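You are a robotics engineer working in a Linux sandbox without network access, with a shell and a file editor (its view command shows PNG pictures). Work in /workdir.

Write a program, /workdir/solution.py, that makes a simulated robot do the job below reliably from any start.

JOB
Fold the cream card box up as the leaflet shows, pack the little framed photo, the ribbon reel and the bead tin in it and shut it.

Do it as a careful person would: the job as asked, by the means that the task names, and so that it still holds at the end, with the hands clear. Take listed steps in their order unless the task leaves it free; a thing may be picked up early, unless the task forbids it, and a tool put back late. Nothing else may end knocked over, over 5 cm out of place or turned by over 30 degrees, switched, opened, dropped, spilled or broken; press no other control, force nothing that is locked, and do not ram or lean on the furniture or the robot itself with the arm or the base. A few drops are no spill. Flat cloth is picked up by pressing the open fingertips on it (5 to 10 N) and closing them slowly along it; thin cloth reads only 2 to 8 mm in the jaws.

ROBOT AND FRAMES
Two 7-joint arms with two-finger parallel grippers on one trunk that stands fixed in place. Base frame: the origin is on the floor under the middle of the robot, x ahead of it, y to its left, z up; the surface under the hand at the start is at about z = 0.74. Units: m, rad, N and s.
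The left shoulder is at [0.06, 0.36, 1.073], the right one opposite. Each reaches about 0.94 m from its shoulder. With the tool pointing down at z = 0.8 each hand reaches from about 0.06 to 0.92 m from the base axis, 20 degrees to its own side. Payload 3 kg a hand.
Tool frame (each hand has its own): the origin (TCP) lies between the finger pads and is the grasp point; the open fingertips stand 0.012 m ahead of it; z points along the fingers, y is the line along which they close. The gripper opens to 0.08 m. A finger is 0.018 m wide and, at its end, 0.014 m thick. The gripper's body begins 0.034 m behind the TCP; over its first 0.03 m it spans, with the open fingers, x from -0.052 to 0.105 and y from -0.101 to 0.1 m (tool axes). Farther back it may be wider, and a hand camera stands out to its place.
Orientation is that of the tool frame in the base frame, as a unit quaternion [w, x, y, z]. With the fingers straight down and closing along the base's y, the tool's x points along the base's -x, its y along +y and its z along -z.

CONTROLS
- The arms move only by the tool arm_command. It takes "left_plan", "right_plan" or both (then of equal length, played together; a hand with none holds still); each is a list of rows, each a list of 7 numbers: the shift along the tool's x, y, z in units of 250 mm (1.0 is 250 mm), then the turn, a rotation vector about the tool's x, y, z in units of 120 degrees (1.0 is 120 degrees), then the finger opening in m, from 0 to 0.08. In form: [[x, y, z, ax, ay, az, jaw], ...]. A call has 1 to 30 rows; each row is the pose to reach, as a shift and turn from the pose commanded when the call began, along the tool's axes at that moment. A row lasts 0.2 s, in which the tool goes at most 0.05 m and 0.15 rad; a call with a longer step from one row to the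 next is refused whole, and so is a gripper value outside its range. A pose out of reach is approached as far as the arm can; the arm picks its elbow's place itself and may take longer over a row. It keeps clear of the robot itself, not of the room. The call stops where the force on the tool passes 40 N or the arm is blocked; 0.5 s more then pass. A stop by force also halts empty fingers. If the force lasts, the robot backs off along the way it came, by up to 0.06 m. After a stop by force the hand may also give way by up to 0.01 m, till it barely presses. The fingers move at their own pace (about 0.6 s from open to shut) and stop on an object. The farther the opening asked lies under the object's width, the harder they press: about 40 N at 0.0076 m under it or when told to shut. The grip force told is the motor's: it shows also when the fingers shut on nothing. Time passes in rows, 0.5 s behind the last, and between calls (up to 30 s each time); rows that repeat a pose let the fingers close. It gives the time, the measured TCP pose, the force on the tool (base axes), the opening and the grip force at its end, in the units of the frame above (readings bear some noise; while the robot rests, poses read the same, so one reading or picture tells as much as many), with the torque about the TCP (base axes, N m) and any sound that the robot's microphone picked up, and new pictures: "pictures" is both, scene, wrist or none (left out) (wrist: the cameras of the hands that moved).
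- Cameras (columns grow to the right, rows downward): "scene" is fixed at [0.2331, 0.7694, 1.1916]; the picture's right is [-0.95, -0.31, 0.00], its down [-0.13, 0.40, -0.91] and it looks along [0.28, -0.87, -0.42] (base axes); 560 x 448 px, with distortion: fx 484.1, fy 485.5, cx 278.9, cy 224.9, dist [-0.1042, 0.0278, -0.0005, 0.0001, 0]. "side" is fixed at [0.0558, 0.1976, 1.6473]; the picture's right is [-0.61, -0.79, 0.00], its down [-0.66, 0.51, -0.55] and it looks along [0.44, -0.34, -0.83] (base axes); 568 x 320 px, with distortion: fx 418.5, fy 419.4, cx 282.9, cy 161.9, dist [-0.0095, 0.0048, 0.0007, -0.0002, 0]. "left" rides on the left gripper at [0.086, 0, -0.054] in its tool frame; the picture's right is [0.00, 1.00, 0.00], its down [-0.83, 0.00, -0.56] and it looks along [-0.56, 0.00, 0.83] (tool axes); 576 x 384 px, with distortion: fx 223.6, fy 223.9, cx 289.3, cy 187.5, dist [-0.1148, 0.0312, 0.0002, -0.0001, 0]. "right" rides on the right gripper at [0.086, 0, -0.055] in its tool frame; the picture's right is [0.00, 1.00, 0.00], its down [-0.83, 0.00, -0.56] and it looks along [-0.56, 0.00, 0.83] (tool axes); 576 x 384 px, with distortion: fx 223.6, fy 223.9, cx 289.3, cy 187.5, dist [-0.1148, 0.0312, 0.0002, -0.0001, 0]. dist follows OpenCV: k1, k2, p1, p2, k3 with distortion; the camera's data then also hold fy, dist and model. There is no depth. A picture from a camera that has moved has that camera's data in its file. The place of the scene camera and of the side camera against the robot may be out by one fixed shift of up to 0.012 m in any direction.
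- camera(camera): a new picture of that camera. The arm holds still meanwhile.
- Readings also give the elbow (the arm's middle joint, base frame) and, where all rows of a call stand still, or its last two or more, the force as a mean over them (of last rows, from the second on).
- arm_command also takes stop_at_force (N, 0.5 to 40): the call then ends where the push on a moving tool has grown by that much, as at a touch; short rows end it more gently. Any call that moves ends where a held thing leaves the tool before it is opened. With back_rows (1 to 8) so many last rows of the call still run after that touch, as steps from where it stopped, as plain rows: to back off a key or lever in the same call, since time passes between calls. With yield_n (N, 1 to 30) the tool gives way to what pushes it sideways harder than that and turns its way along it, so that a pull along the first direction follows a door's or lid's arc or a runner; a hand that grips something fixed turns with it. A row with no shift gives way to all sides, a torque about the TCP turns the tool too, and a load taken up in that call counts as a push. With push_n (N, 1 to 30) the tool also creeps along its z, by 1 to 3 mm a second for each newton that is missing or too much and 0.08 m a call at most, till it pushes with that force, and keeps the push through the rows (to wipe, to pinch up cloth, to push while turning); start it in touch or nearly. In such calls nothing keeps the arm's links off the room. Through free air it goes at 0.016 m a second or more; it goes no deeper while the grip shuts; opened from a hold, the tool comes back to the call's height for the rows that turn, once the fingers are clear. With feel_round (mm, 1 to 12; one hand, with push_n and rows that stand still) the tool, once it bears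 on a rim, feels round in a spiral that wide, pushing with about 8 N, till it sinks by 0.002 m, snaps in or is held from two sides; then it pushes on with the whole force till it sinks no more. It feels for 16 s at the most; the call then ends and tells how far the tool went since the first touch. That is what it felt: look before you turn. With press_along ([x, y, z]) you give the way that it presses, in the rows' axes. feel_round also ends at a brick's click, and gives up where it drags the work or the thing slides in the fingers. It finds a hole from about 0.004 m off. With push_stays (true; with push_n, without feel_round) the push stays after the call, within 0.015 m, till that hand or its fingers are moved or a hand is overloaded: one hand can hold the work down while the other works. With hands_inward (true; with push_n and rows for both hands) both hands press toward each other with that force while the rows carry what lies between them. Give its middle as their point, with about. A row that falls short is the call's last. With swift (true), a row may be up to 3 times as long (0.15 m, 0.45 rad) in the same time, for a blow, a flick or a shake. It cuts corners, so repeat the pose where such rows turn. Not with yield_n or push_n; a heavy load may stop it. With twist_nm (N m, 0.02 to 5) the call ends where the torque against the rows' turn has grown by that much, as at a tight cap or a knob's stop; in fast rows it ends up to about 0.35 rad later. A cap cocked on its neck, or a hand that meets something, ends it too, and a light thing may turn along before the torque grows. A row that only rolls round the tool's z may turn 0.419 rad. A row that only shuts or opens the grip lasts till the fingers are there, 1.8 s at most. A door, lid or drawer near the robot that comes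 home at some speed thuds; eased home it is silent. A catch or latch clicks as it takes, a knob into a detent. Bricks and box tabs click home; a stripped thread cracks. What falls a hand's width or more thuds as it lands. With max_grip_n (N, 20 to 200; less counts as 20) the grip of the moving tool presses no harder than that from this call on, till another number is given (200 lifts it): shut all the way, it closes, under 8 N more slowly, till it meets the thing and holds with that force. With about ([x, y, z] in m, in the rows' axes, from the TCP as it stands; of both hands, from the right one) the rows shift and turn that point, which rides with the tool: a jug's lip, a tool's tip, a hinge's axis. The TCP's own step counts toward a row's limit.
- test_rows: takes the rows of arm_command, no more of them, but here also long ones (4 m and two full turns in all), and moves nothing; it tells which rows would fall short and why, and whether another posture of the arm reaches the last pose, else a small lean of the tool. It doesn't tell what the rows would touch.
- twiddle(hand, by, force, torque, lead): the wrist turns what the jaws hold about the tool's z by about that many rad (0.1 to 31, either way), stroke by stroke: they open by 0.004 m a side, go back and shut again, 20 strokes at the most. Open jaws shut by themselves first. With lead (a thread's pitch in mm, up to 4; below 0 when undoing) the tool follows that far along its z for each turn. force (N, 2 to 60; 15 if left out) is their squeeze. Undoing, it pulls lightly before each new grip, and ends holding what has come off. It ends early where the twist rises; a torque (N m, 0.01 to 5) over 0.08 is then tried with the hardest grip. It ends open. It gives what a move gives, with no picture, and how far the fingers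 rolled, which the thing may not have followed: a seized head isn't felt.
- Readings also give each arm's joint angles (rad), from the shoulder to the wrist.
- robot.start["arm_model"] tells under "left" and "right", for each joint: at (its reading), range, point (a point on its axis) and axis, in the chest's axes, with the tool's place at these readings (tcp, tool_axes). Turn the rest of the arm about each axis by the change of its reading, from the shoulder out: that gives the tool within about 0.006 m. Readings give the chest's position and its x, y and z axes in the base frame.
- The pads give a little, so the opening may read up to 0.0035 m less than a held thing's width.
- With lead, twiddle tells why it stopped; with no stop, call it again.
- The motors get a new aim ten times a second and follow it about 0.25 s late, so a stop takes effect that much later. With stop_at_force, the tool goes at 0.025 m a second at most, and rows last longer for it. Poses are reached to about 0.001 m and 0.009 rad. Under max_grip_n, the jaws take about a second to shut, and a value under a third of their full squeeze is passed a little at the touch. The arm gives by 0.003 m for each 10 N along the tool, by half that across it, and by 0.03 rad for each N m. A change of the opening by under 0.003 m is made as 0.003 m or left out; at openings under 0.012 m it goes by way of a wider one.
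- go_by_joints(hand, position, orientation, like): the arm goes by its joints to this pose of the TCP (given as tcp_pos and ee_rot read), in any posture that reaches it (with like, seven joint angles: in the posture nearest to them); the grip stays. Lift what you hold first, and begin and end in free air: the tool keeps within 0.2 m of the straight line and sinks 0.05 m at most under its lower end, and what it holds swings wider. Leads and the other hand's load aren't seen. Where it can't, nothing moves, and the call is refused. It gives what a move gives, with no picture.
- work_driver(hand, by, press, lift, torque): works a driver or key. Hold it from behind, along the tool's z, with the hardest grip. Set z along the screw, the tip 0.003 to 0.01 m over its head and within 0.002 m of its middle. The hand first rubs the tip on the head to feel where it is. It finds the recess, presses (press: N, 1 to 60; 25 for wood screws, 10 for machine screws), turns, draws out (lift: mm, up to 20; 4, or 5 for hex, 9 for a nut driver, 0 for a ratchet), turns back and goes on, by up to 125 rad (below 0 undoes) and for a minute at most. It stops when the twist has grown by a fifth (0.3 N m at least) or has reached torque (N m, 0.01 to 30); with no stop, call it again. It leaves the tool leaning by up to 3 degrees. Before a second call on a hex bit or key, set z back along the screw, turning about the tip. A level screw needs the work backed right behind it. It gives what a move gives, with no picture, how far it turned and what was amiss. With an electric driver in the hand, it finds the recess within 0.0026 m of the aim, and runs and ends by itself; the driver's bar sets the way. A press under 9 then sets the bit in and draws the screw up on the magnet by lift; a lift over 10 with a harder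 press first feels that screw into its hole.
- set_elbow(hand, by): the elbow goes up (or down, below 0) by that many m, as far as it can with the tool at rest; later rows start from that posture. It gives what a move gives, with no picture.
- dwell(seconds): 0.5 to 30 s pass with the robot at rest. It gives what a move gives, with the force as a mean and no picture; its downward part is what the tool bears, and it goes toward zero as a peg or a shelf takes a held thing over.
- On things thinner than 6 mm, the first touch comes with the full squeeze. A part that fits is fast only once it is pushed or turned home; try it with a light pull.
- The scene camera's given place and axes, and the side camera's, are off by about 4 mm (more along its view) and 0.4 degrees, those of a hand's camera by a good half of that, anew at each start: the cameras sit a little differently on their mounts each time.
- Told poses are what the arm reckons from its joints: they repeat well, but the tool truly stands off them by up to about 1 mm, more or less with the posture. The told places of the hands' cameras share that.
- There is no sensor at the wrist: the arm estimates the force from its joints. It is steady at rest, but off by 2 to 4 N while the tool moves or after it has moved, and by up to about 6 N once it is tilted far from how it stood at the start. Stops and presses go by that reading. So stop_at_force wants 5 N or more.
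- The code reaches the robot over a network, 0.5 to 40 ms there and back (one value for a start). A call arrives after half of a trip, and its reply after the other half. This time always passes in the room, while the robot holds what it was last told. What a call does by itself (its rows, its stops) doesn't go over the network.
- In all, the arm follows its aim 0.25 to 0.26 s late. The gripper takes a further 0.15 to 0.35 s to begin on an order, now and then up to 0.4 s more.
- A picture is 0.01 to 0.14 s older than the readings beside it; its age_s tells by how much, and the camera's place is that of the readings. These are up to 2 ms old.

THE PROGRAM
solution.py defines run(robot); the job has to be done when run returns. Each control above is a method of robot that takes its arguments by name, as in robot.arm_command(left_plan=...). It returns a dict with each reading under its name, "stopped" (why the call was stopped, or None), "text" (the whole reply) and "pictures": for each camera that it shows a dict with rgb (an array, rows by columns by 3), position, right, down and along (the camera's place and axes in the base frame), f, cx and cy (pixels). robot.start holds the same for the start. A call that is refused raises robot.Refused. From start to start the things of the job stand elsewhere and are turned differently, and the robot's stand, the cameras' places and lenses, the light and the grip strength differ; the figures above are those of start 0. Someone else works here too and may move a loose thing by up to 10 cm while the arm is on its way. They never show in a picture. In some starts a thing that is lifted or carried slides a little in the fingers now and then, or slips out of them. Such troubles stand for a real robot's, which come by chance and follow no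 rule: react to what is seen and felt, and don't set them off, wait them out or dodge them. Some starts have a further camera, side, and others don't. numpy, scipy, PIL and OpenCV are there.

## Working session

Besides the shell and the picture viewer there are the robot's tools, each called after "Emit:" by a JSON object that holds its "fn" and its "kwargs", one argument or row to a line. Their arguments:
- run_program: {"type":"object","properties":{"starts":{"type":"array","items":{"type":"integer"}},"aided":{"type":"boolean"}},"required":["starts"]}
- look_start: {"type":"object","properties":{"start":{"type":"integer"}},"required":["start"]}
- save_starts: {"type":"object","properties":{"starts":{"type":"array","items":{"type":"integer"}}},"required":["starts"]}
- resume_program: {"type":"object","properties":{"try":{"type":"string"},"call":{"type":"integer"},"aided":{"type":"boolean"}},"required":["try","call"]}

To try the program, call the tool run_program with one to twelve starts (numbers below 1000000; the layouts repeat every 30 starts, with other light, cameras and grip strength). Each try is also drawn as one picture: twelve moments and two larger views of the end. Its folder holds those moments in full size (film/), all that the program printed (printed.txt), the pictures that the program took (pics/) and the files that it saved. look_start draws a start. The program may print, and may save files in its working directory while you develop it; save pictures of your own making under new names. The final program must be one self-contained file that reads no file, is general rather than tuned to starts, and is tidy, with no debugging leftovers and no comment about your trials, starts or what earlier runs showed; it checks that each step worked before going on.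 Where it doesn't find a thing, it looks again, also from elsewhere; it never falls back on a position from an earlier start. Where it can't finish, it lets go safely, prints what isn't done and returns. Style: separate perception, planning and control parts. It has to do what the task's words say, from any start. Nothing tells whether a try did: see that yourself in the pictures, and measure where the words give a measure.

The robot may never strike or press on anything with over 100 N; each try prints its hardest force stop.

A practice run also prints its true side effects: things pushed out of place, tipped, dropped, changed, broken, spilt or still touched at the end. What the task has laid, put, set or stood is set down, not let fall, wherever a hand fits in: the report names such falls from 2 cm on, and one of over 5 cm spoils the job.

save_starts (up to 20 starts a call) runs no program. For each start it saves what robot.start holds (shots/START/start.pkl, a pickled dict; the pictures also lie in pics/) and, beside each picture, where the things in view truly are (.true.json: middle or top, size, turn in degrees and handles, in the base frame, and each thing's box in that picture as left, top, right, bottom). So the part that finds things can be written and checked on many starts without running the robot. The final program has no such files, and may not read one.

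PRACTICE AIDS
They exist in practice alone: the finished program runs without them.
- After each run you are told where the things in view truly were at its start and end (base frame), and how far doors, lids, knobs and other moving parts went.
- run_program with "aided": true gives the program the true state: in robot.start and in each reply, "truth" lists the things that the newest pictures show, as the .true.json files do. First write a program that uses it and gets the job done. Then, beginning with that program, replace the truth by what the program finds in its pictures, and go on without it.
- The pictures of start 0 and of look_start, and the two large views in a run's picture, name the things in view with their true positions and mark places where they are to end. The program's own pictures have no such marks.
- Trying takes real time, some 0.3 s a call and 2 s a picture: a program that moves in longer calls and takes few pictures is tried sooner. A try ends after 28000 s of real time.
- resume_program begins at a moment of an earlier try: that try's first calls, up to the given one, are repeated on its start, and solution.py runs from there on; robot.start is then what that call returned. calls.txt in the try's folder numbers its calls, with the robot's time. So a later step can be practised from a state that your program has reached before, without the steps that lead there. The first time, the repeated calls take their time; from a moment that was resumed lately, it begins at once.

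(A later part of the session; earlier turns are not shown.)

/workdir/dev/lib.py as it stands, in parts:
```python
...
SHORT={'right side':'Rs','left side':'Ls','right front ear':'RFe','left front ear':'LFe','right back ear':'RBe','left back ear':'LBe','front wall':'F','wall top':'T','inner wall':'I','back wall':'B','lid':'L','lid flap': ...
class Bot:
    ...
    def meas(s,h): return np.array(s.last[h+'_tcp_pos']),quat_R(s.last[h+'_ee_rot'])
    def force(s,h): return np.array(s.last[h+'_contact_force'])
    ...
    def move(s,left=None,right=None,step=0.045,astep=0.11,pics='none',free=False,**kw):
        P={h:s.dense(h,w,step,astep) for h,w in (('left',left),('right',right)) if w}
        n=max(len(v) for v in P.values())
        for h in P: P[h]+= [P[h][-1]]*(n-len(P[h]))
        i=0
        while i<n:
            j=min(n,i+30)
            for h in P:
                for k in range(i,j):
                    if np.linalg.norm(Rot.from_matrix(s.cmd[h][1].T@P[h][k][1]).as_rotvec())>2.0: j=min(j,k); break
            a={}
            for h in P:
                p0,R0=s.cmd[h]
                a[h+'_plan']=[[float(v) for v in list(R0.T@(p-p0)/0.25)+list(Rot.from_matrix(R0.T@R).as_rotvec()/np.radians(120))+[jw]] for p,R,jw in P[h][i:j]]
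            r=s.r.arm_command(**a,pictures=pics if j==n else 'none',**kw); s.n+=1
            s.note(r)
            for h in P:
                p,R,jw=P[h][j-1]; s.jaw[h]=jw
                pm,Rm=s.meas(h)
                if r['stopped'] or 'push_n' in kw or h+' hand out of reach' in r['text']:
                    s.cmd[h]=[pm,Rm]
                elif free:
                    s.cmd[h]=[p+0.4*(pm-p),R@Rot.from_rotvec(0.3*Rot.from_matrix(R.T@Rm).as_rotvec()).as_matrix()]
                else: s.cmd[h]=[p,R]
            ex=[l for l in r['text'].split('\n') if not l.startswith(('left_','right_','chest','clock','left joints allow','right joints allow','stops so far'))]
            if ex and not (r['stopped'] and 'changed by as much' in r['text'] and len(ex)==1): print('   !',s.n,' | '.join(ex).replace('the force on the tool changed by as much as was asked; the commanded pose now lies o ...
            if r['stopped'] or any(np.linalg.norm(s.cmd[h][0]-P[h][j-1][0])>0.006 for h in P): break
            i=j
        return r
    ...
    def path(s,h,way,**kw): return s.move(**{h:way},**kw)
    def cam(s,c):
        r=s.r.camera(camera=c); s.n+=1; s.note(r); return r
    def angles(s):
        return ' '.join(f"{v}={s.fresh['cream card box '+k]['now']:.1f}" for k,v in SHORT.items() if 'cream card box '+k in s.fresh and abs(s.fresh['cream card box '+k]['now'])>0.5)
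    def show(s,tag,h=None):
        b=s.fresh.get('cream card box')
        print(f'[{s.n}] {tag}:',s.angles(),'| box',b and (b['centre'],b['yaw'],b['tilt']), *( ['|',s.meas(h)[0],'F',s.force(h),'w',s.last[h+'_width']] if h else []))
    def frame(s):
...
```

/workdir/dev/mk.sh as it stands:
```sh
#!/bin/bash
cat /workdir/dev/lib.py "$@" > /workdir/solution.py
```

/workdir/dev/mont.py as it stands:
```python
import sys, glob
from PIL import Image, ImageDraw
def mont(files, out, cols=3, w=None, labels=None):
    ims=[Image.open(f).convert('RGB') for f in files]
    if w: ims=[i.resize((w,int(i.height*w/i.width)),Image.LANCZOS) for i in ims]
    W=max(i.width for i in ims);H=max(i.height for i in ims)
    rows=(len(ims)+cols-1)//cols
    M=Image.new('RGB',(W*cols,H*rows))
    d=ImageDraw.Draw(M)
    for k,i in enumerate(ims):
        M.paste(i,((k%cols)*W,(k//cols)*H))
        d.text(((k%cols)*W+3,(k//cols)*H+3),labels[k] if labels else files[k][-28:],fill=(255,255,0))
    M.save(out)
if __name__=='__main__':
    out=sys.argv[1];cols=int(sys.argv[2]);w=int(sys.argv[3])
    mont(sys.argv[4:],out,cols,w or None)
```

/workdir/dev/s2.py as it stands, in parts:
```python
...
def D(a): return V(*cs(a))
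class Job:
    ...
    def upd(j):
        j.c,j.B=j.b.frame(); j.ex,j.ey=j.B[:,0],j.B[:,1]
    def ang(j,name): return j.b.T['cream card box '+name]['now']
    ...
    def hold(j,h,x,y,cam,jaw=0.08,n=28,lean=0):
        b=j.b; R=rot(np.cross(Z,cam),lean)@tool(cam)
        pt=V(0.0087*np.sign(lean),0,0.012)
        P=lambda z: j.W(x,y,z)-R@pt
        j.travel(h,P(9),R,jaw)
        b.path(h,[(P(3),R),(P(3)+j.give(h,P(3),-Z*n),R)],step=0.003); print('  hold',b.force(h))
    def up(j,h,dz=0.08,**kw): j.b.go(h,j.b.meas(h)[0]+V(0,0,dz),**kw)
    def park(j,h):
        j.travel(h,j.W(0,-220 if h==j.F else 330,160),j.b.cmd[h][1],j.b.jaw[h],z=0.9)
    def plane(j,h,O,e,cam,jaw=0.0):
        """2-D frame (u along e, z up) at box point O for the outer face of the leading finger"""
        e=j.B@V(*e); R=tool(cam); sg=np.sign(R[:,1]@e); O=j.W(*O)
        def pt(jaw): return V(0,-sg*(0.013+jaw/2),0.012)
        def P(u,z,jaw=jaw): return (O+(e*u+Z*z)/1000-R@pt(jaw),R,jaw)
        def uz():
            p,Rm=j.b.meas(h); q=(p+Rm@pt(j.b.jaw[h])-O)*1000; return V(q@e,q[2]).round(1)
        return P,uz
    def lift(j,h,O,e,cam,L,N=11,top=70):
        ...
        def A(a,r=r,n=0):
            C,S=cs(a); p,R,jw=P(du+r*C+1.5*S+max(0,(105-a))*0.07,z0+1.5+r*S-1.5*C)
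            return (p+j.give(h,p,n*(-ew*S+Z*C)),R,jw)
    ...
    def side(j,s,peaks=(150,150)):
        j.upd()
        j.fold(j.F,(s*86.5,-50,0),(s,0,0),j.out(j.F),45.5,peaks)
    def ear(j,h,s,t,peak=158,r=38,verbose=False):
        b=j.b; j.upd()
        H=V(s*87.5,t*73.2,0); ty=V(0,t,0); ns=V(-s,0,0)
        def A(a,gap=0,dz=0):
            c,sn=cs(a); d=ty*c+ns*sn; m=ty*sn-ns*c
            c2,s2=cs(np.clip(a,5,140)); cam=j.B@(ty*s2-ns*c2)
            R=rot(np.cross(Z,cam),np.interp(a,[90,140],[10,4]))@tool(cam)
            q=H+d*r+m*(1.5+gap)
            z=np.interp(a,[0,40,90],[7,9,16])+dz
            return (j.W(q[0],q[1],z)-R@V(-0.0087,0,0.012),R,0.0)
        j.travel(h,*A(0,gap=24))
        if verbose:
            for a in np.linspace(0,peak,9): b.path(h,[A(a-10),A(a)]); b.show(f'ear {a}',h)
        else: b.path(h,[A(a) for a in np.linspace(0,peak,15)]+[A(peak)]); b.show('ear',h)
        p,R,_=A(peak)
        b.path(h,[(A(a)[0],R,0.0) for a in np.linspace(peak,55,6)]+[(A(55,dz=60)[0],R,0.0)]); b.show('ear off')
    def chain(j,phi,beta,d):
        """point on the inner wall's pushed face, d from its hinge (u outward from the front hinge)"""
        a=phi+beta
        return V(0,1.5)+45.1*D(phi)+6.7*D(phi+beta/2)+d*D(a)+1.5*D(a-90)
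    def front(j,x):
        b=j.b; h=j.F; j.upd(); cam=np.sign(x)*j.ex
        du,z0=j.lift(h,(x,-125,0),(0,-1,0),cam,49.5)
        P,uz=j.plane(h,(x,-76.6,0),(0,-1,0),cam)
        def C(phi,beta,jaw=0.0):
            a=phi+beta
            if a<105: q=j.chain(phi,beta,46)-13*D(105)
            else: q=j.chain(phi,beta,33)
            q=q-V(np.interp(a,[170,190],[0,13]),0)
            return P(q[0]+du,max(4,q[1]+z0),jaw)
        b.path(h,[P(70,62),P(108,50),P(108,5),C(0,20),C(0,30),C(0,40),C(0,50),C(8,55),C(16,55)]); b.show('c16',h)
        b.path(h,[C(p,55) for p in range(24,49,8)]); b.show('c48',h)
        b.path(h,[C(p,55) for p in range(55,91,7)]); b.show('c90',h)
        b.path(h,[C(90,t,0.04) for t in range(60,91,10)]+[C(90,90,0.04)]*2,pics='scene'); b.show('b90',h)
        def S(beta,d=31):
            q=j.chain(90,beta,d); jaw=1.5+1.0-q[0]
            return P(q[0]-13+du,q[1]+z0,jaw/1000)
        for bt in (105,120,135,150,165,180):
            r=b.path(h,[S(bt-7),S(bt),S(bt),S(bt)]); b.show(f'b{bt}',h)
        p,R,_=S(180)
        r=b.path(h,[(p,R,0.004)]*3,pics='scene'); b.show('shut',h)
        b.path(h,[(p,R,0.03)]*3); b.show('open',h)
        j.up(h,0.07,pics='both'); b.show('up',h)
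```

```bash
cd /workdir; sed -n '40,50p' runs/027_start5/calls.txt; wc -l runs/027_start5/calls.txt; ls runs/027_start5/film; python3 dev/mont.py out/m2.png 3 520 runs/027_start5/film/0[5-9]*.png runs/027_start5/film/10*.png
```

```text
40 100.9 s arm_command
41 102.6 s arm_command
42 104.9 s arm_command
43 107.4 s arm_command
44 110.7 s arm_command
45 112.2 s arm_command
46 116.2 s arm_command
47 117.1 s arm_command
48 120.7 s arm_command
49 123.2 s arm_command
50 126.9 s arm_command
56 runs/027_start5/calls.txt
00_73s.png
01_80s.png
02_86s.png
03_93s.png
04_101s.png
05_107s.png
06_116s.png
07_123s.png
08_132s.png
09_141s.png
10_141s.png
11_141s.png
```

View /workdir/out/m2.png

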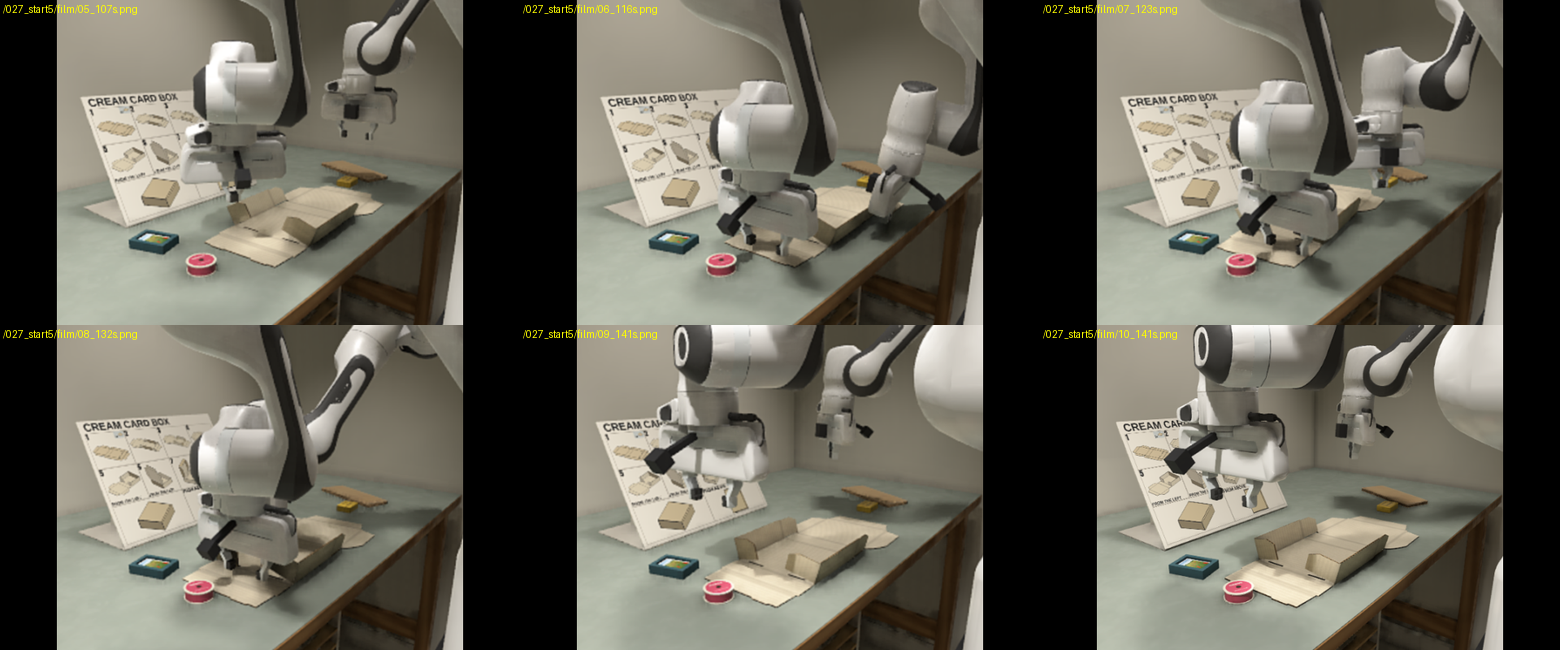

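```bash
cd /workdir; python3 - <<'EOF'
s=open('dev/lib.py').read()
s=s.replace("s.cmd[h]=[p+0.4*(pm-p),R@","e=np.linalg.norm(pm-p); k=max(0.4,1-0.0007/max(e,1e-6)) if j==n else 0\n                    s.cmd[h]=[p+k*(pm-p),R@")
open('dev/lib.py','w').write(s)
s=open('dev/s2.py').read()
s=s.replace("z=np.interp(a,[0,40,90],[7,9,16])+dz","z=np.interp(a,[0,40,90,120,158],[8,9,15,11,7])+dz")
s=s.replace("else: b.path(h,[A(a) for a in np.linspace(0,peak,15)]+[A(peak)]); b.show('ear',h)","else: b.path(h,[A(0,gap=12)]+[A(a) for a in np.linspace(0,peak,15)]+[A(peak)]); b.show('ear',h)")
open('dev/s2.py','w').write(s)
EOF
cat > dev/e5.py <<'EOF'
def run(robot):
    j=Job(robot); b=j.b
    for s in (j.near,-j.near):
        j.upd(); j.hold(j.Bk,0,97,-s*j.ex); j.side(s,(156,156))
        j.park(j.F)
    if min(j.ang('left side'),j.ang('right side'))<40: return
    j.upd(); j.hold(j.Bk,0,200,j.ey,jaw=0.06,n=15)
    for s in (1,-1): j.ear(j.F,s,-1)
    j.park(j.Bk); j.upd(); j.hold(j.F,0,-150,-j.ey,jaw=0.06,n=15)
    for s in (1,-1): j.ear(j.Bk,s,1)
    j.park(j.F); j.upd()
    j.hold(j.Bk,-j.near*22,97,-j.near*j.ex)
    j.front(j.near*47)
    j.park(j.F); j.park(j.Bk)
    b.cam('scene'); b.show('end'); b.cam('side'); b.show('end')
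EOF
sh dev/mk.sh dev/s2.py dev/e5.py
```

```text
(no output)
```

Emit:
{"fn": "run_program", "kwargs": {
  "starts": [5],
  "aided": true
}}

```text
start 5: the program ran to its end; ended at 177 s after 71 calls; force stops 1, the hardest at 40 N; side effects: none; picture: runs/028_start5/film.png
truly, at the start (base frame, m): cream card box middle [0.512, -0.013, 0.741], turned -177.0 degrees; little framed photo middle [0.645, 0.23, 0.748], turned -71.0 degrees; cream card box inside top [0.512, -0.014, 0.743], turned -177.0 degrees; ribbon reel middle [0.509, 0.235, 0.749], turned -103.0 degrees; bead tin middle [0.553, -0.365, 0.749], turned -85.0 degrees; cream card box lid middle [0.521, -0.206, 0.741], turned to 0.0 degrees (shut 90.0, open 0.0); cream card box right lid wing middle [0.422, -0.213, 0.741], turned to 0.0 degrees (shut 90.0, open 0.0); cream card box back wall middle [0.516, -0.112, 0.741], turned to -0.0 degrees (shut 90.0, open 0.0); cream card box lid flap middle [0.525, -0.295, 0.741], turned to 0.0 degrees (shut 90.0, open 0.0); cream card box right back ear middle [0.408, -0.117, 0.741], turned to 0.0 degrees (shut 90.0, open 0.0); cream card box left front ear middle [0.616, 0.094, 0.741], turned to -0.0 degrees (shut 90.0, open 0.0); cream card box inner wall middle [0.504, 0.138, 0.741], turned to 0.0 degrees (shut 90.0, open 0.0); cream card box left lid wing middle [0.62, -0.204, 0.741], turned to 0.0 degrees (shut 90.0, open 0.0); cream card box wall top middle [0.506, 0.112, 0.741], turned to -0.0 degrees (shut 90.0, open 0.0); cream card box front wall middle [0.507, 0.086, 0.741], turned to -0.0 degrees (shut 90.0, open 0.0); cream card box left back ear middle [0.625, -0.106, 0.741], turned to 0.0 degrees (shut 90.0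, open 0.0)
truly, at the end (base frame, m): cream card box middle [0.509, -0.014, 0.742], turned -177.0 degrees; little framed photo middle [0.645, 0.23, 0.748], turned -71.0 degrees; cream card box inside top [0.509, -0.015, 0.743], turned -177.0 degrees; ribbon reel middle [0.509, 0.235, 0.749], turned -103.0 degrees; bead tin middle [0.553, -0.365, 0.749], turned -85.0 degrees; cream card box inner wall middle [0.501, 0.137, 0.742], turned to 0.4 degrees (shut 90.0, open 0.0); cream card box lid flap middle [0.523, -0.296, 0.742], turned to 0.1 degrees (shut 90.0, open 0.0); cream card box wall top middle [0.502, 0.111, 0.742], turned to -0.3 degrees (shut 90.0, open 0.0); cream card box front wall middle [0.504, 0.085, 0.742], turned to 0.1 degrees (shut 90.0, open 0.0); cream card box right front ear middle [0.438, 0.058, 0.772], turned to 84.8 degrees (shut 90.0, open 0.0); cream card box left front ear middle [0.575, 0.066, 0.774], turned to 84.4 degrees (shut 90.0, open 0.0); cream card box lid middle [0.519, -0.207, 0.741], turned to 0.0 degrees (shut 90.0, open 0.0); cream card box left lid wing middle [0.618, -0.204, 0.742], turned to 0.2 degrees (shut 90.0, open 0.0); cream card box right lid wing middle [0.42, -0.215, 0.742], turned to 0.2 degrees (shut 90.0, open 0.0); cardboard base middle [0.608, -0.512, 0.745], turned 70.0 degrees; cream card box right side middle [0.415, -0.019, 0.763], turned to 70.1 degrees (shut 90.0, open 0.0)
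truly, parts that move: cream card box lid turns from 90 (shut) to 0 (open) degrees: 0 at the start, 0 to 0.1 on the way, 0 at the end; cream card box right lid wing turns from 90 (shut) to 0 (open) degrees: 0 at the start, 0 to 0.2 on the way, 0.2 at the end; cream card box back wall turns from 90 (shut) to 0 (open) degrees: -0 at the start, -0.5 to 0.1 on the way, 0 at the end; cream card box lid flap turns from 90 (shut) to 0 (open) degrees: 0 at the start, 0 to 0.1 on the way, 0.1 at the end; cream card box right back ear turns from 90 (shut) to 0 (open) degrees: 0 at the start, -23.7 to 164.6 on the way, 85.5 at the end; cream card box left front ear turns from 90 (shut) to 0 (open) degrees: -0 at the start, -15 to 164.8 on the way, 84.4 at the end; cream card box inner wall turns from 90 (shut) to 0 (open) degrees: 0 at the start, 0 to 0.5 on the way, 0.4 at the end; cream card box left lid wing turns from 90 (shut) to 0 (open) degrees: 0 at the start, 0 to 0.2 on the way, 0.2 at the end
.8  4.3] [1.  0.4 1.2]
[54] lift [14.1 47.3]: Ls=65.1 RFe=82.7 LFe=84.5 RBe=85.5 LBe=83.9 | box ([0.508, -0.014, 0.741], -177.0, 0) | [0.4518 0.1354 0.7993] F [ 0.8 -0.2 -0.5] w 0.0
   ! 55 stopped in row 5 (right hand): the force on the tool passed its limit at 40 N (the readings are from after the stop); the commanded pose is now the measured one
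[55] c16: Rs=69.8 Ls=65.1 RFe=82.7 RBe=85.5 LBe=83.8 | box ([0.508, -0.014, 0.741], -177.0, 0) | [0.4514 0.1791 0.7614] F [ 0.4 -0.4  0.1] w 0.0
[56] c48: Ls=65.1 RFe=82.7 LFe=84.4 RBe=85.5 LBe=83.8 | box ([0.508, -0.014, 0.741], -177.0, 0) | [0.4548 0.0979 0.8292] F [0.2 0.6 0.9] w 0.0
[57] c90: Rs=69.8 Ls=65.1 RFe=82.7 LFe=84.4 RBe=85.5 LBe=83.8 | box ([0.508, -0.014, 0.741], -177.0, 0) | [0.4582 0.0423 0.827 ] F [0.6 0.3 1.2] w 0.0
[58] b90: Rs=69.8 Ls=65.1 RFe=82.7 LFe=84.4 RBe=85.5 LBe=83.8 | box ([0.508, -0.014, 0.741], -177.0, 0) | [0.4577 0.0473 0.8071] F [-0.8 -0.6  1.7] w 0.04
[59] b105: Rs=70.1 Ls=65.1 RFe=87.4 LFe=84.4 RBe=85.5 LBe=83.8 | box ([0.508, -0.014, 0.741], -177.0, 0) | [0.4584 0.0417 0.7986] F [-0.2 -0.4  1.6] w 0.04
[60] b120: Rs=70.1 Ls=65.1 RFe=88.3 LFe=84.4 RBe=85.5 LBe=83.8 | box ([0.508, -0.014, 0.741], -177.0, 0) | [0.4577 0.0426 0.79  ] F [0.9 0.1 0.9] w 0.036
[61] b135: Rs=70.1 Ls=65.1 RFe=87.8 LFe=84.4 RBe=85.5 LBe=83.8 | box ([0.508, -0.014, 0.741], -177.0, 0) | [0.4574 0.0453 0.7827] F [ 0.  -0.3  1.3] w 0.032
[62] b150: Rs=70.1 Ls=65.1 RFe=87.3 LFe=84.4 RBe=85.5 LBe=83.8 | box ([0.508, -0.014, 0.741], -177.0, 0) | [0.4574 0.0488 0.7769] F [-1.2 -0.4  1.2] w 0.026
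[63] b165: Rs=70.1 Ls=65.1 RFe=87.7 LFe=84.4 RBe=85.5 LBe=83.8 | box ([0.508, -0.014, 0.741], -177.0, 0) | [0.4571 0.0518 0.7724] F [-0.2 -0.6  0.9] w 0.019
[64] b180: Rs=70.1 Ls=65.1 RFe=88.0 LFe=84.4 RBe=85.5 LBe=83.8 | box ([0.508, -0.014, 0.741], -177.0, 0) | [0.4573 0.0555 0.7702] F [-0.9 -0.1 -0.2] w 0.0111
[65] shut: Rs=70.1 Ls=65.1 RFe=92.3 LFe=84.4 RBe=85.5 LBe=83.8 | box ([0.508, -0.014, 0.741], -177.0, 0) | [0.4572 0.0556 0.7702] F [-0.9 -0.1 -0.1] w 0.0042
[66] open: Rs=70.1 Ls=65.1 RFe=84.9 LFe=84.4 RBe=85.5 LBe=83.8 | box ([0.508, -0.014, 0.741], -177.0, 0) | [0.4572 0.0556 0.7703] F [-0.9 -0.3 -0.2] w 0.0302
[67] up: Rs=70.1 Ls=65.1 RFe=84.8 RBe=85.5 LBe=83.8 | box ([0.508, -0.014, 0.741], -177.0, 0) | [0.4566 0.0571 0.8396] F [1.1 0.4 0.9] w 0.0302
[70] end: Rs=70.1 RFe=84.8 LFe=84.4 | box ([0.509, -0.014, 0.742], -177.0, 0)
[71] end: Rs=70.1 RFe=84.8 LFe=84.4 | box ([0.509, -0.014, 0.742], -177.0, 0)
```

```bash
cd /workdir; head -26 runs/028_start5/printed.txt | cut -c1-200
```

```text
  hold [-1.2 -1.8 31.8]
  edge 0.6 [44.2  1.4] [-6.7 -1.3  1.3]
[8] lift [17.1 41.8]: Rs=65.3 | box ([0.513, -0.013, 0.741], -178.0, 0) | [0.3929 0.032  0.7938] F [-8.2  1.3  6.3] w 0.0
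[9] peak: Rs=144.3 RFe=-19.9 RBe=-19.9 | box ([0.513, -0.013, 0.741], -178.0, 0) | [0.4389 0.0324 0.773 ] F [-7.9  0.4 17.6] w 0.0
[10] peak: Rs=145.4 RFe=-23.7 RBe=-23.7 | box ([0.513, -0.013, 0.741], -178.0, 0) | [0.4384 0.0333 0.7722] F [-6.3 -0.8 14.8] w 0.0
[11] folded: Rs=77.4 RFe=-8.2 RBe=-8.2 | box ([0.513, -0.013, 0.741], -178.0, 0)
  hold [-2.8 -3.1 33. ]
  edge 0.8 [44.6  1.7] [ 5.3 -1.  -0.1]
[20] lift [16.7 42.6]: Rs=77.3 Ls=65.4 RBe=-8.2 | box ([0.509, -0.013, 0.741], -177.0, 0) | [0.6253 0.0414 0.7947] F [5.5 0.8 2.9] w 0.0
[21] peak: Rs=77.3 Ls=141.3 LFe=-12.7 RBe=-8.2 LBe=-12.6 | box ([0.509, -0.013, 0.741], -177.0, 0) | [0.5819 0.0379 0.7745] F [ 4.2 -0.3 14.3] w 0.0
[22] peak: Rs=77.3 Ls=142.3 LFe=-15.0 RBe=-8.2 LBe=-14.9 | box ([0.509, -0.013, 0.741], -177.0, 0) | [0.582  0.0382 0.7734] F [ 4.3  1.1 13.2] w 0.0
[23] folded: Rs=77.3 Ls=75.7 LFe=-2.5 RBe=-8.2 LBe=-2.5 | box ([0.509, -0.013, 0.741], -177.0, 0)
  hold [-0.7 -2.2 16.5]
[29] ear: Rs=70.4 RFe=164.8 LBe=-2.5 | box ([0.509, -0.014, 0.742], -177.0, 0) | [0.4424 0.0271 0.7578] F [2.  0.4 0.8] w 0.0
[30] ear off: Rs=70.4 RFe=84.9 LBe=-2.5 | box ([0.509, -0.014, 0.742], -177.0, 0)
[33] ear: Ls=66.1 RFe=84.8 LFe=164.8 | box ([0.509, -0.014, 0.742], -177.0, 0) | [0.571  0.0343 0.7583] F [-0.8  1.5  1. ] w 0.0
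[34] ear off: Ls=66.1 LFe=84.5 LBe=-2.5 | box ([0.509, -0.014, 0.742], -177.0, 0)
  hold [ 0.3  1.4 21.8]
[40] ear: Rs=67.0 Ls=66.1 RFe=84.8 LFe=84.5 RBe=164.6 | box ([0.508, -0.014, 0.742], -177.0, 0) | [ 0.4461 -0.0622  0.7586] F [ 0.9 -0.7 -0.7] w 0.0
[41] ear off: Rs=67.0 RFe=84.8 LFe=84.5 RBe=85.6 LBe=-2.5 | box ([0.508, -0.014, 0.742], -177.0, 0)
[44] ear: Ls=65.1 RFe=84.8 LFe=84.5 RBe=85.6 LBe=162.9 | box ([0.508, -0.014, 0.742], -177.0, 0) | [ 0.5747 -0.0549  0.7581] F [-2.3 -0.3 -0.9] w 0.0
[45] ear off: Ls=65.1 RFe=84.8 LFe=84.5 RBe=85.6 LBe=83.9 | box ([0.508, -0.014, 0.742], -177.0, 0)
  hold [-0.5 -0.4 35.4]
  edge 3.1 [45.8  4.3] [1.  0.4 1.2]
[54] lift [14.1 47.3]: Ls=65.1 RFe=82.7 LFe=84.5 RBe=85.5 LBe=83.9 | box ([0.508, -0.014, 0.741], -177.0, 0) | [0.4518 0.1354 0.7993] F [ 0.8 -0.2 -0.5] w 0.0
   ! 55 stopped in row 5 (right hand): the force on the tool passed its limit at 40 N (the readings are from after the stop); the commanded pose is now the measured one
```

```bash
cd /workdir; python3 - <<'EOF'
s=open('dev/s2.py').read()
a=s.index("    def front(j")
s=s[:a]+'''    def front(j,x):
        b=j.b; h=j.F; j.upd(); cam=np.sign(x)*j.ex
        du,z0=j.lift(h,(0,-125,0),(0,-1,0),cam,46.5)
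        P0,uz=j.plane(h,(0,-76.6,0),(0,-1,0),cam)
        P,uz=j.plane(h,(x,-76.6,0),(0,-1,0),cam)
        def C(phi,beta,jaw=0.0):
            a=phi+beta
            if a<105: q=j.chain(phi,beta,43)-12*D(105)
            else: q=j.chain(phi,beta,32)
            p,R,jw=P0(q[0]+du,max(4,q[1]+z0),jaw)
            return (p+j.ex*x/1000*np.interp(phi,[30,55],[0,1]),R,jw)
        b.path(h,[P0(70,62),P0(108,50),P0(108,5),C(0,20),C(0,30),C(0,40),C(0,50),C(8,55),C(16,55),C(24,55),C(30,55)]); b.show('c30',h)
        # step across, off the card
        p,R,jw=C(30,55); p2=p-j.ey*0.045-Z*0.012; p3=p2+j.ex*x/1000
        def C(phi,beta,jaw=0.0):
            a=phi+beta
            if a<105: q=j.chain(phi,beta,43)-12*D(105)
            else: q=j.chain(phi,beta,32)
            return P(q[0]+du,max(4,q[1]+z0),jaw)
        b.path(h,[(p2,R,jw)]); b.show('rest',h)
        b.path(h,[(p3,R,jw),P(100,25),C(12,35),C(20,42),C(28,50)]+[C(p,55) for p in range(36,53,8)]); b.show('c52',h)
        b.path(h,[C(p,55) for p in range(55,91,7)]); b.show('c90',h)
        b.path(h,[C(90,t,0.04) for t in range(60,91,10)]+[C(90,90,0.04)]*2,pics='scene'); b.show('b90',h)
        def S(beta,d=31):
            q=j.chain(90,beta,d); jaw=1.5+1.0-q[0]
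            return P(q[0]-13+du,q[1]+z0,jaw/1000)
        for bt in (105,120,135,150,165,180):
            r=b.path(h,[S(bt-7),S(bt),S(bt),S(bt)]); b.show(f'b{bt}',h)
        p,R,_=S(180)
        r=b.path(h,[(p,R,0.004)]*3,pics='scene'); b.show('shut',h)
        b.path(h,[(p,R,0.03)]*3); b.show('open',h)
        j.up(h,0.07,pics='both'); b.show('up',h)
'''
open('dev/s2.py','w').write(s)
s=open('dev/lib.py').read()
s=s.replace("""print(f'[{s.n}] {tag}:',s.angles(),'| box',b and (b['centre'],b['yaw'],b['tilt']), *( ['|',s.meas(h)[0],'F',s.force(h),'w',s.last[h+'_width']] if h else []))""",
"""bx=b and (b['centre'],b['yaw'],b['tilt']); same=bx==getattr(s,'bx',0); s.bx=bx
        print(f'[{s.n}] {tag}:',s.angles(),*([] if same else ['| box',bx]), *( ['|',(s.meas(h)[0]*1000).round().astype(int),'F',s.force(h).round().astype(int),'w',round(s.last[h+'_width']*1000,1)] if h else []))""")
s=s.replace("""{v}={s.fresh['cream card box '+k]['now']:.1f}" for k,v in SHORT.items() if 'cream card box '+k in s.fresh and abs(s.fresh['cream card box '+k]['now'])>0.5)""","""{v}={s.fresh['cream card box '+k]['now']:.0f}" for k,v in SHORT.items() if 'cream card box '+k in s.fresh and abs(s.fresh['cream card box '+k]['now'])>1.5)""")
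open('dev/lib.py','w').write(s)
EOF
cat > dev/e6.py <<'EOF'
def run(robot):
    j=Job(robot); b=j.b
    j.hold(j.Bk,0,97,-j.near*j.ex,n=24)
    j.front(j.near*65)
    j.park(j.F); j.park(j.Bk)
    b.cam('scene'); b.show('end'); b.cam('side'); b.show('end')
EOF
sh dev/mk.sh dev/s2.py dev/e6.py
```

```text
(no output)
```

Emit:
{"fn": "resume_program", "kwargs": {
  "try": "028_start5",
  "call": 46,
  "aided": true
}}

```text
start 5: the program ran to its end; ended at 181 s after 26 calls; force stops 0; side effects: none; picture: runs/029_start5/film.png
truly, at the start (base frame, m): cream card box middle [0.512, -0.013, 0.741], turned -177.0 degrees; little framed photo middle [0.645, 0.23, 0.748], turned -71.0 degrees; cream card box inside top [0.512, -0.014, 0.743], turned -177.0 degrees; ribbon reel middle [0.509, 0.235, 0.749], turned -103.0 degrees; bead tin middle [0.553, -0.365, 0.749], turned -85.0 degrees; cream card box lid middle [0.521, -0.206, 0.741], turned to 0.0 degrees (shut 90.0, open 0.0); cream card box right lid wing middle [0.422, -0.213, 0.741], turned to 0.0 degrees (shut 90.0, open 0.0); cream card box back wall middle [0.516, -0.112, 0.741], turned to -0.0 degrees (shut 90.0, open 0.0); cream card box lid flap middle [0.525, -0.295, 0.741], turned to 0.0 degrees (shut 90.0, open 0.0); cream card box right back ear middle [0.408, -0.117, 0.741], turned to 0.0 degrees (shut 90.0, open 0.0); cream card box left front ear middle [0.616, 0.094, 0.741], turned to -0.0 degrees (shut 90.0, open 0.0); cream card box inner wall middle [0.504, 0.138, 0.741], turned to 0.0 degrees (shut 90.0, open 0.0); cream card box left lid wing middle [0.62, -0.204, 0.741], turned to 0.0 degrees (shut 90.0, open 0.0); cream card box wall top middle [0.506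, 0.112, 0.741], turned to -0.0 degrees (shut 90.0, open 0.0); cream card box front wall middle [0.507, 0.086, 0.741], turned to -0.0 degrees (shut 90.0, open 0.0); cream card box left back ear middle [0.625, -0.106, 0.741], turned to 0.0 degrees (shut 90.0, open 0.0)
truly, at the end (base frame, m): cream card box middle [0.507, -0.014, 0.742], turned -177.0 degrees; little framed photo middle [0.645, 0.23, 0.748], turned -71.0 degrees; cream card box inside top [0.507, -0.016, 0.743], turned -177.0 degrees; ribbon reel middle [0.509, 0.235, 0.749], turned -103.0 degrees; bead tin middle [0.553, -0.365, 0.749], turned -85.0 degrees; cream card box inner wall middle [0.5, 0.133, 0.759], turned to 6.2 degrees (shut 90.0, open 0.0); cream card box lid flap middle [0.522, -0.296, 0.742], turned to 0.1 degrees (shut 90.0, open 0.0); cream card box wall top middle [0.501, 0.111, 0.747], turned to 17.3 degrees (shut 90.0, open 0.0); cream card box front wall middle [0.502, 0.085, 0.744], turned to 5.4 degrees (shut 90.0, open 0.0); cream card box left front ear middle [0.574, 0.066, 0.774], turned to 84.4 degrees (shut 90.0, open 0.0); cream card box right front ear middle [0.435, 0.058, 0.773], turned to 84.8 degrees (shut 90.0, open 0.0); cream card box lid middle [0.517, -0.207, 0.742], turned to 0.0 degrees (shut 90.0, open 0.0); cream card box left lid wing middle [0.616, -0.205, 0.742], turned to 0.2 degrees (shut 90.0, open 0.0); cream card box right lid wing middle [0.418, -0.215, 0.742], turned to 0.2 degrees (shut 90.0, open 0.0); cardboard base middle [0.608, -0.512, 0.745], turned 70.0 degrees; cream card box right side middle [0.412, -0.019, 0.762], turned to 67.0 degrees (shut 90.0, open 0.0)
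truly, parts that move: cream card box lid turns from 90 (shut) to 0 (open) degrees: 0 at the start, 0 to 0.1 on the way, 0 at the end; cream card box right lid wing turns from 90 (shut) to 0 (open) degrees: 0 at the start, 0 to 0.2 on the way, 0.2 at the end; cream card box back wall turns from 90 (shut) to 0 (open) degrees: -0 at the start, -0.5 to 0.1 on the way, 0 at the end; cream card box lid flap turns from 90 (shut) to 0 (open) degrees: 0 at the start, 0 to 0.1 on the way, 0.1 at the end; cream card box right back ear turns from 90 (shut) to 0 (open) degrees: 0 at the start, -23.7 to 164.6 on the way, 85.5 at the end; cream card box left front ear turns from 90 (shut) to 0 (open) degrees: -0 at the start, -15 to 164.8 on the way, 84.4 at the end; cream card box inner wall turns from 90 (shut) to 0 (open) degrees: 0 at the start, 0 to 24.5 on the way, 6.2 at the end; cream card box left lid wing turns from 90 (shut) to 0 (open) degrees: 0 at the start, 0 to 0.2 on the way, 0.2 at the end
  hold [ 0.1 -4.2 29.1]
  edge 0.5 [47.2  1.2] [-1.7  9.8  2.5]
[8] lift [19.8 44.5]: Rs=67 Ls=65 RFe=85 LFe=84 RBe=86 LBe=84 T=42 I=24 | box ([0.508, -0.014, 0.741], -177.0, 0) | [499 144 796] F [1 8 9] w 0.0
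[9] c30: Rs=67 Ls=65 RFe=85 LFe=84 RBe=86 LBe=84 F=21 T=40 I=20 | [500 129 814] F [0 3 2] w 0.0
[10] rest: Rs=67 Ls=65 RFe=85 LFe=84 RBe=86 LBe=84 F=4 T=17 I=8 | [498 174 802] F [0 0 0] w 0.0
[11] c52: Rs=67 Ls=65 RFe=85 RBe=86 LBe=84 F=5 T=17 I=6 | [436  95 828] F [-1  0  1] w 0.0
[12] c90: Rs=67 Ls=65 RFe=85 RBe=86 LBe=84 F=5 T=17 I=6 | [440  46 825] F [0 0 1] w 0.0
[13] b90: Rs=67 Ls=65 RFe=85 LFe=84 RBe=86 LBe=84 F=5 T=17 I=6 | [439  57 806] F [-1  0  1] w 40.0
[14] b105: Rs=67 Ls=65 RFe=85 LFe=84 RBe=86 LBe=84 F=5 T=17 I=6 | [440  44 798] F [ 1 -1  2] w 40.0
[15] b120: Rs=67 Ls=65 RFe=85 LFe=84 RBe=86 LBe=84 F=5 T=17 I=6 | [440  46 789] F [0 1 2] w 37.1
[16] b135: Rs=67 Ls=65 RFe=85 LFe=84 RBe=86 LBe=84 F=5 T=17 I=6 | [439  48 782] F [0 0 1] w 30.9
[17] b150: Rs=67 Ls=65 RFe=85 LFe=84 RBe=86 LBe=84 F=5 T=17 I=6 | [439  51 775] F [0 0 2] w 25.0
[18] b165: Rs=67 Ls=65 RFe=85 LFe=84 RBe=86 LBe=84 F=5 T=17 I=6 | [438  54 771] F [0 0 1] w 19.0
[19] b180: Rs=67 Ls=65 RFe=85 LFe=84 RBe=86 LBe=84 F=5 T=17 I=6 | [439  58 769] F [0 1 1] w 11.1
[20] shut: Rs=67 Ls=65 RFe=87 LFe=84 RBe=86 LBe=84 F=5 T=17 I=6 | [439  58 769] F [0 0 1] w 4.2
[21] open: Rs=67 Ls=65 RFe=85 LFe=84 RBe=86 LBe=84 F=5 T=17 I=6 | [438  58 769] F [0 1 1] w 30.2
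[22] up: Rs=67 Ls=65 RFe=85 RBe=86 LBe=84 F=5 T=17 I=6 | [439  60 840] F [0 0 1] w 30.2
[25] end: Rs=67 RFe=85 LFe=84 F=5 T=17 I=6 | box ([0.507, -0.014, 0.742], -177.0, 0)
[26] end: Rs=67 RFe=85 LFe=84 F=5 T=17 I=6
```

```bash
cd /workdir; python3 - <<'EOF'
s=open('dev/s2.py').read()
a=s.index("        b.path(h,[P0(70,62)"); b=s.index("        b.path(h,[C(90,t,0.04)")
s=s[:a]+'''        b.path(h,[P0(70,62),P0(108,50),P0(108,5),C(0,20),C(0,30),C(0,40),C(0,50)]+[C(p,55) for p in range(8,49,8)]); b.show('c48',h)
        b.path(h,[C(p,55) for p in range(51,70,3)]); b.show('c69',h)
        b.path(h,[C(p,55) for p in range(76,91,7)]); b.show('c90',h)
'''+s[b:]
s=s.replace("np.interp(phi,[30,55],[0,1])","np.interp(phi,[48,66],[0,1])")
open('dev/s2.py','w').write(s)
EOF
sh dev/mk.sh dev/s2.py dev/e6.py
```

```text
(no output)
```

Emit:
{"fn": "resume_program", "kwargs": {
  "try": "028_start5",
  "call": 46,
  "aided": true
}}

```text
start 5: the program ran to its end; ended at 179 s after 25 calls; force stops 3, the hardest at 46 N; side effects: none; picture: runs/030_start5/film.png
truly, at the start (base frame, m): cream card box middle [0.512, -0.013, 0.741], turned -177.0 degrees; little framed photo middle [0.645, 0.23, 0.748], turned -71.0 degrees; cream card box inside top [0.512, -0.014, 0.743], turned -177.0 degrees; ribbon reel middle [0.509, 0.235, 0.749], turned -103.0 degrees; bead tin middle [0.553, -0.365, 0.749], turned -85.0 degrees; cream card box lid middle [0.521, -0.206, 0.741], turned to 0.0 degrees (shut 90.0, open 0.0); cream card box right lid wing middle [0.422, -0.213, 0.741], turned to 0.0 degrees (shut 90.0, open 0.0); cream card box back wall middle [0.516, -0.112, 0.741], turned to -0.0 degrees (shut 90.0, open 0.0); cream card box lid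 flap middle [0.525, -0.295, 0.741], turned to 0.0 degrees (shut 90.0, open 0.0); cream card box right back ear middle [0.408, -0.117, 0.741], turned to 0.0 degrees (shut 90.0, open 0.0); cream card box left front ear middle [0.616, 0.094, 0.741], turned to -0.0 degrees (shut 90.0, open 0.0); cream card box inner wall middle [0.504, 0.138, 0.741], turned to 0.0 degrees (shut 90.0, open 0.0); cream card box left lid wing middle [0.62, -0.204, 0.741], turned to 0.0 degrees (shut 90.0, open 0.0); cream card box wall top middle [0.506, 0.112, 0.741], turned to -0.0 degrees (shut 90.0, open 0.0); cream card box front wall middle [0.507, 0.086, 0.741], turned to -0.0 degrees (shut 90.0, open 0.0); cream card box left back ear middle [0.625, -0.106, 0.741], turned to 0.0 degrees (shut 90.0, open 0.0)
truly, at the end (base frame, m): cream card box middle [0.506, -0.005, 0.741], turned -178.0 degrees; little framed photo middle [0.645, 0.23, 0.748], turned -71.0 degrees; cream card box inside top [0.506, -0.007, 0.743], turned -178.0 degrees; ribbon reel middle [0.509, 0.235, 0.749], turned -103.0 degrees; bead tin middle [0.553, -0.365, 0.749], turned -85.0 degrees; cream card box inner wall middle [0.503, 0.082, 0.798], turned to 39.8 degrees (shut 90.0, open 0.0); cream card box wall top middle [0.503, 0.099, 0.78], turned to 48.2 degrees (shut 90.0, open 0.0); cream card box lid flap middle [0.515, -0.288, 0.742], turned to 0.1 degrees (shut 90.0, open 0.0); cream card box front wall middle [0.503, 0.086, 0.759], turned to 50.3 degrees (shut 90.0, open 0.0); cream card box right front ear middle [0.44, 0.068, 0.77], turned to 84.9 degrees (shut 90.0, open 0.0); cream card box left front ear middle [0.568, 0.073, 0.77], turned to 84.5 degrees (shut 90.0, open 0.0); cream card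 box lid middle [0.512, -0.199, 0.741], turned to -0.0 degrees (shut 90.0, open 0.0); cream card box left lid wing middle [0.611, -0.198, 0.742], turned to 0.2 degrees (shut 90.0, open 0.0); cream card box right lid wing middle [0.413, -0.205, 0.742], turned to 0.2 degrees (shut 90.0, open 0.0); cardboard base middle [0.608, -0.512, 0.745], turned 70.0 degrees; cream card box right side middle [0.415, -0.008, 0.764], turned to 77.8 degrees (shut 90.0, open 0.0)
truly, parts that move: cream card box lid turns from 90 (shut) to 0 (open) degrees: 0 at the start, 0 to 0 on the way, -0 at the end; cream card box right lid wing turns from 90 (shut) to 0 (open) degrees: 0 at the start, 0 to 0.2 on the way, 0.2 at the end; cream card box back wall turns from 90 (shut) to 0 (open) degrees: -0 at the start, -0 to 0.1 on the way, -0 at the end; cream card box lid flap turns from 90 (shut) to 0 (open) degrees: 0 at the start, 0 to 0.1 on the way, 0.1 at the end; cream card box right back ear turns from 90 (shut) to 0 (open) degrees: 0 at the start, 0 to 85.6 on the way, 85 at the end; cream card box left front ear turns from 90 (shut) to 0 (open) degrees: -0 at the start, -0 to 140.2 on the way, 84.5 at the end; cream card box inner wall turns from 90 (shut) to 0 (open) degrees: 0 at the start, 0 to 71.6 on the way, 39.8 at the end; cream card box left lid wing turns from 90 (shut) to 0 (open) degrees: 0 at the start, 0 to 0.2 on the way, 0.2 at the end
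  hold [ 0.  -4.3 29. ]
  edge 0.7 [47.5  0.9] [1.7 7.9 1.6]
[8] lift [20.1 44.6]: Rs=67 Ls=65 RFe=85 LFe=84 RBe=86 LBe=84 T=45 I=21 | box ([0.508, -0.014, 0.741], -177.0, 0) | [500 144 797] F [0 8 9] w 0.0
[9] c48: Rs=67 Ls=65 RFe=85 LFe=84 RBe=86 LBe=84 F=38 T=48 I=18 | [501 105 826] F [-3  3  2] w 0.0
[10] c69: Rs=67 Ls=65 RFe=85 RBe=86 LBe=84 F=55 T=52 I=17 | box ([0.508, -0.013, 0.741], -177.0, 0) | [441  74 833] F [6 2 1] w 0.0
[11] c90: Rs=67 Ls=66 RFe=93 RBe=86 LBe=84 F=75 T=53 I=17 | [442  46 827] F [3 2 3] w 0.0
[12] b90: Rs=75 Ls=73 RFe=116 LFe=118 RBe=86 LBe=84 F=80 T=69 I=19 | [441  56 811] F [ 3 -3 10] w 40.4
[13] b105: Rs=84 Ls=84 RFe=136 LFe=139 RBe=86 LBe=84 F=93 T=70 I=18 | [441  42 802] F [ 2 -2 10] w 37.7
[14] b120: Rs=86 Ls=85 RFe=137 LFe=140 RBe=86 LBe=84 F=93 T=71 I=18 | [442  42 800] F [ 0 -4 27] w 35.5
   ! 15 stopped in row 3 (left hand): the force on the tool passed its limit at 44 N (the readings are from after the stop); the commanded pose is now the measured one
[15] b135: Rs=84 Ls=83 RFe=121 LFe=124 RBe=86 LBe=84 F=93 T=68 I=16 | box ([0.508, -0.014, 0.741], -177.0, 0) | [443  40 803] F [1 2 9] w 31.5
   ! 16 stopped in row 2 (left hand): the force on the tool passed its limit at 46 N (the readings are from after the stop); the commanded pose is now the measured one
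[16] b150: Rs=86 Ls=86 RFe=109 LFe=111 RBe=85 LBe=84 F=90 T=76 I=13 | box ([0.508, -0.017, 0.741], -176.0, 0) | [443  39 802] F [-1 -1  6] w 25.7
   ! 17 stopped in row 2 (left hand): the force on the tool passed its limit at 41 N (the readings are from after the stop); the commanded pose is now the measured one
[17] b165: Rs=87 Ls=87 RFe=100 LFe=101 RBe=85 LBe=84 F=91 T=75 I=14 | box ([0.509, -0.019, 0.741], -176.0, 0) | [443  40 802] F [-3  2  5] w 18.1
[18] b180: Rs=89 Ls=89 RFe=90 LFe=90 RBe=85 LBe=84 F=89 T=90 I=71 | box ([0.507, -0.012, 0.741], -177.0, 0) | [440  55 772] F [ 0 -5 16] w 18.3
[19] shut: Rs=89 Ls=89 RFe=90 LFe=90 RBe=85 LBe=84 F=89 T=90 I=72 | [440  55 772] F [-1 -5 17] w 18.2
[20] open: Rs=88 Ls=88 RFe=89 LFe=89 RBe=85 LBe=83 F=88 T=79 I=68 | box ([0.507, -0.01, 0.741], -178.0, 0) | [440  55 773] F [-1 -1  3] w 30.4
[21] up: Rs=78 Ls=76 RFe=85 RBe=85 LBe=83 F=50 T=48 I=40 | box ([0.506, -0.006, 0.742], -178.0, 0) | [440  55 841] F [1 0 1] w 27.8
[24] end: Rs=78 RFe=85 LFe=84 F=50 T=48 I=40 | box ([0.506, -0.005, 0.741], -178.0, 0)
[25] end: Rs=78 RFe=85 LFe=84 F=50 T=48 I=40
```

```bash
cd /workdir; ls runs/030_start5/pics | grep png; python3 - <<'EOF'
from PIL import Image
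import glob
fs=[f for f in sorted(glob.glob('runs/030_start5/pics/*scene.png'))][1:4]
M=Image.new('RGB',(1500,900))
for k,f in enumerate(fs):
    M.paste(Image.open(f).crop((210,230,410,380)).resize((750,450),Image.LANCZOS) if 0 else Image.open(f).crop((200,240,425,375)).resize((750,450),Image.LANCZOS),((k%2)*750,(k//2)*450))
M.paste(Image.open(sorted(glob.glob('runs/030_start5/pics/*left.png'))[-1]).resize((675,450)),(750,450))
M.save('out/m1.png')
EOF
```

```text
081_scene.png
088_scene.png
090_left.png
090_scene.png
093_scene.png
094_side.png
```

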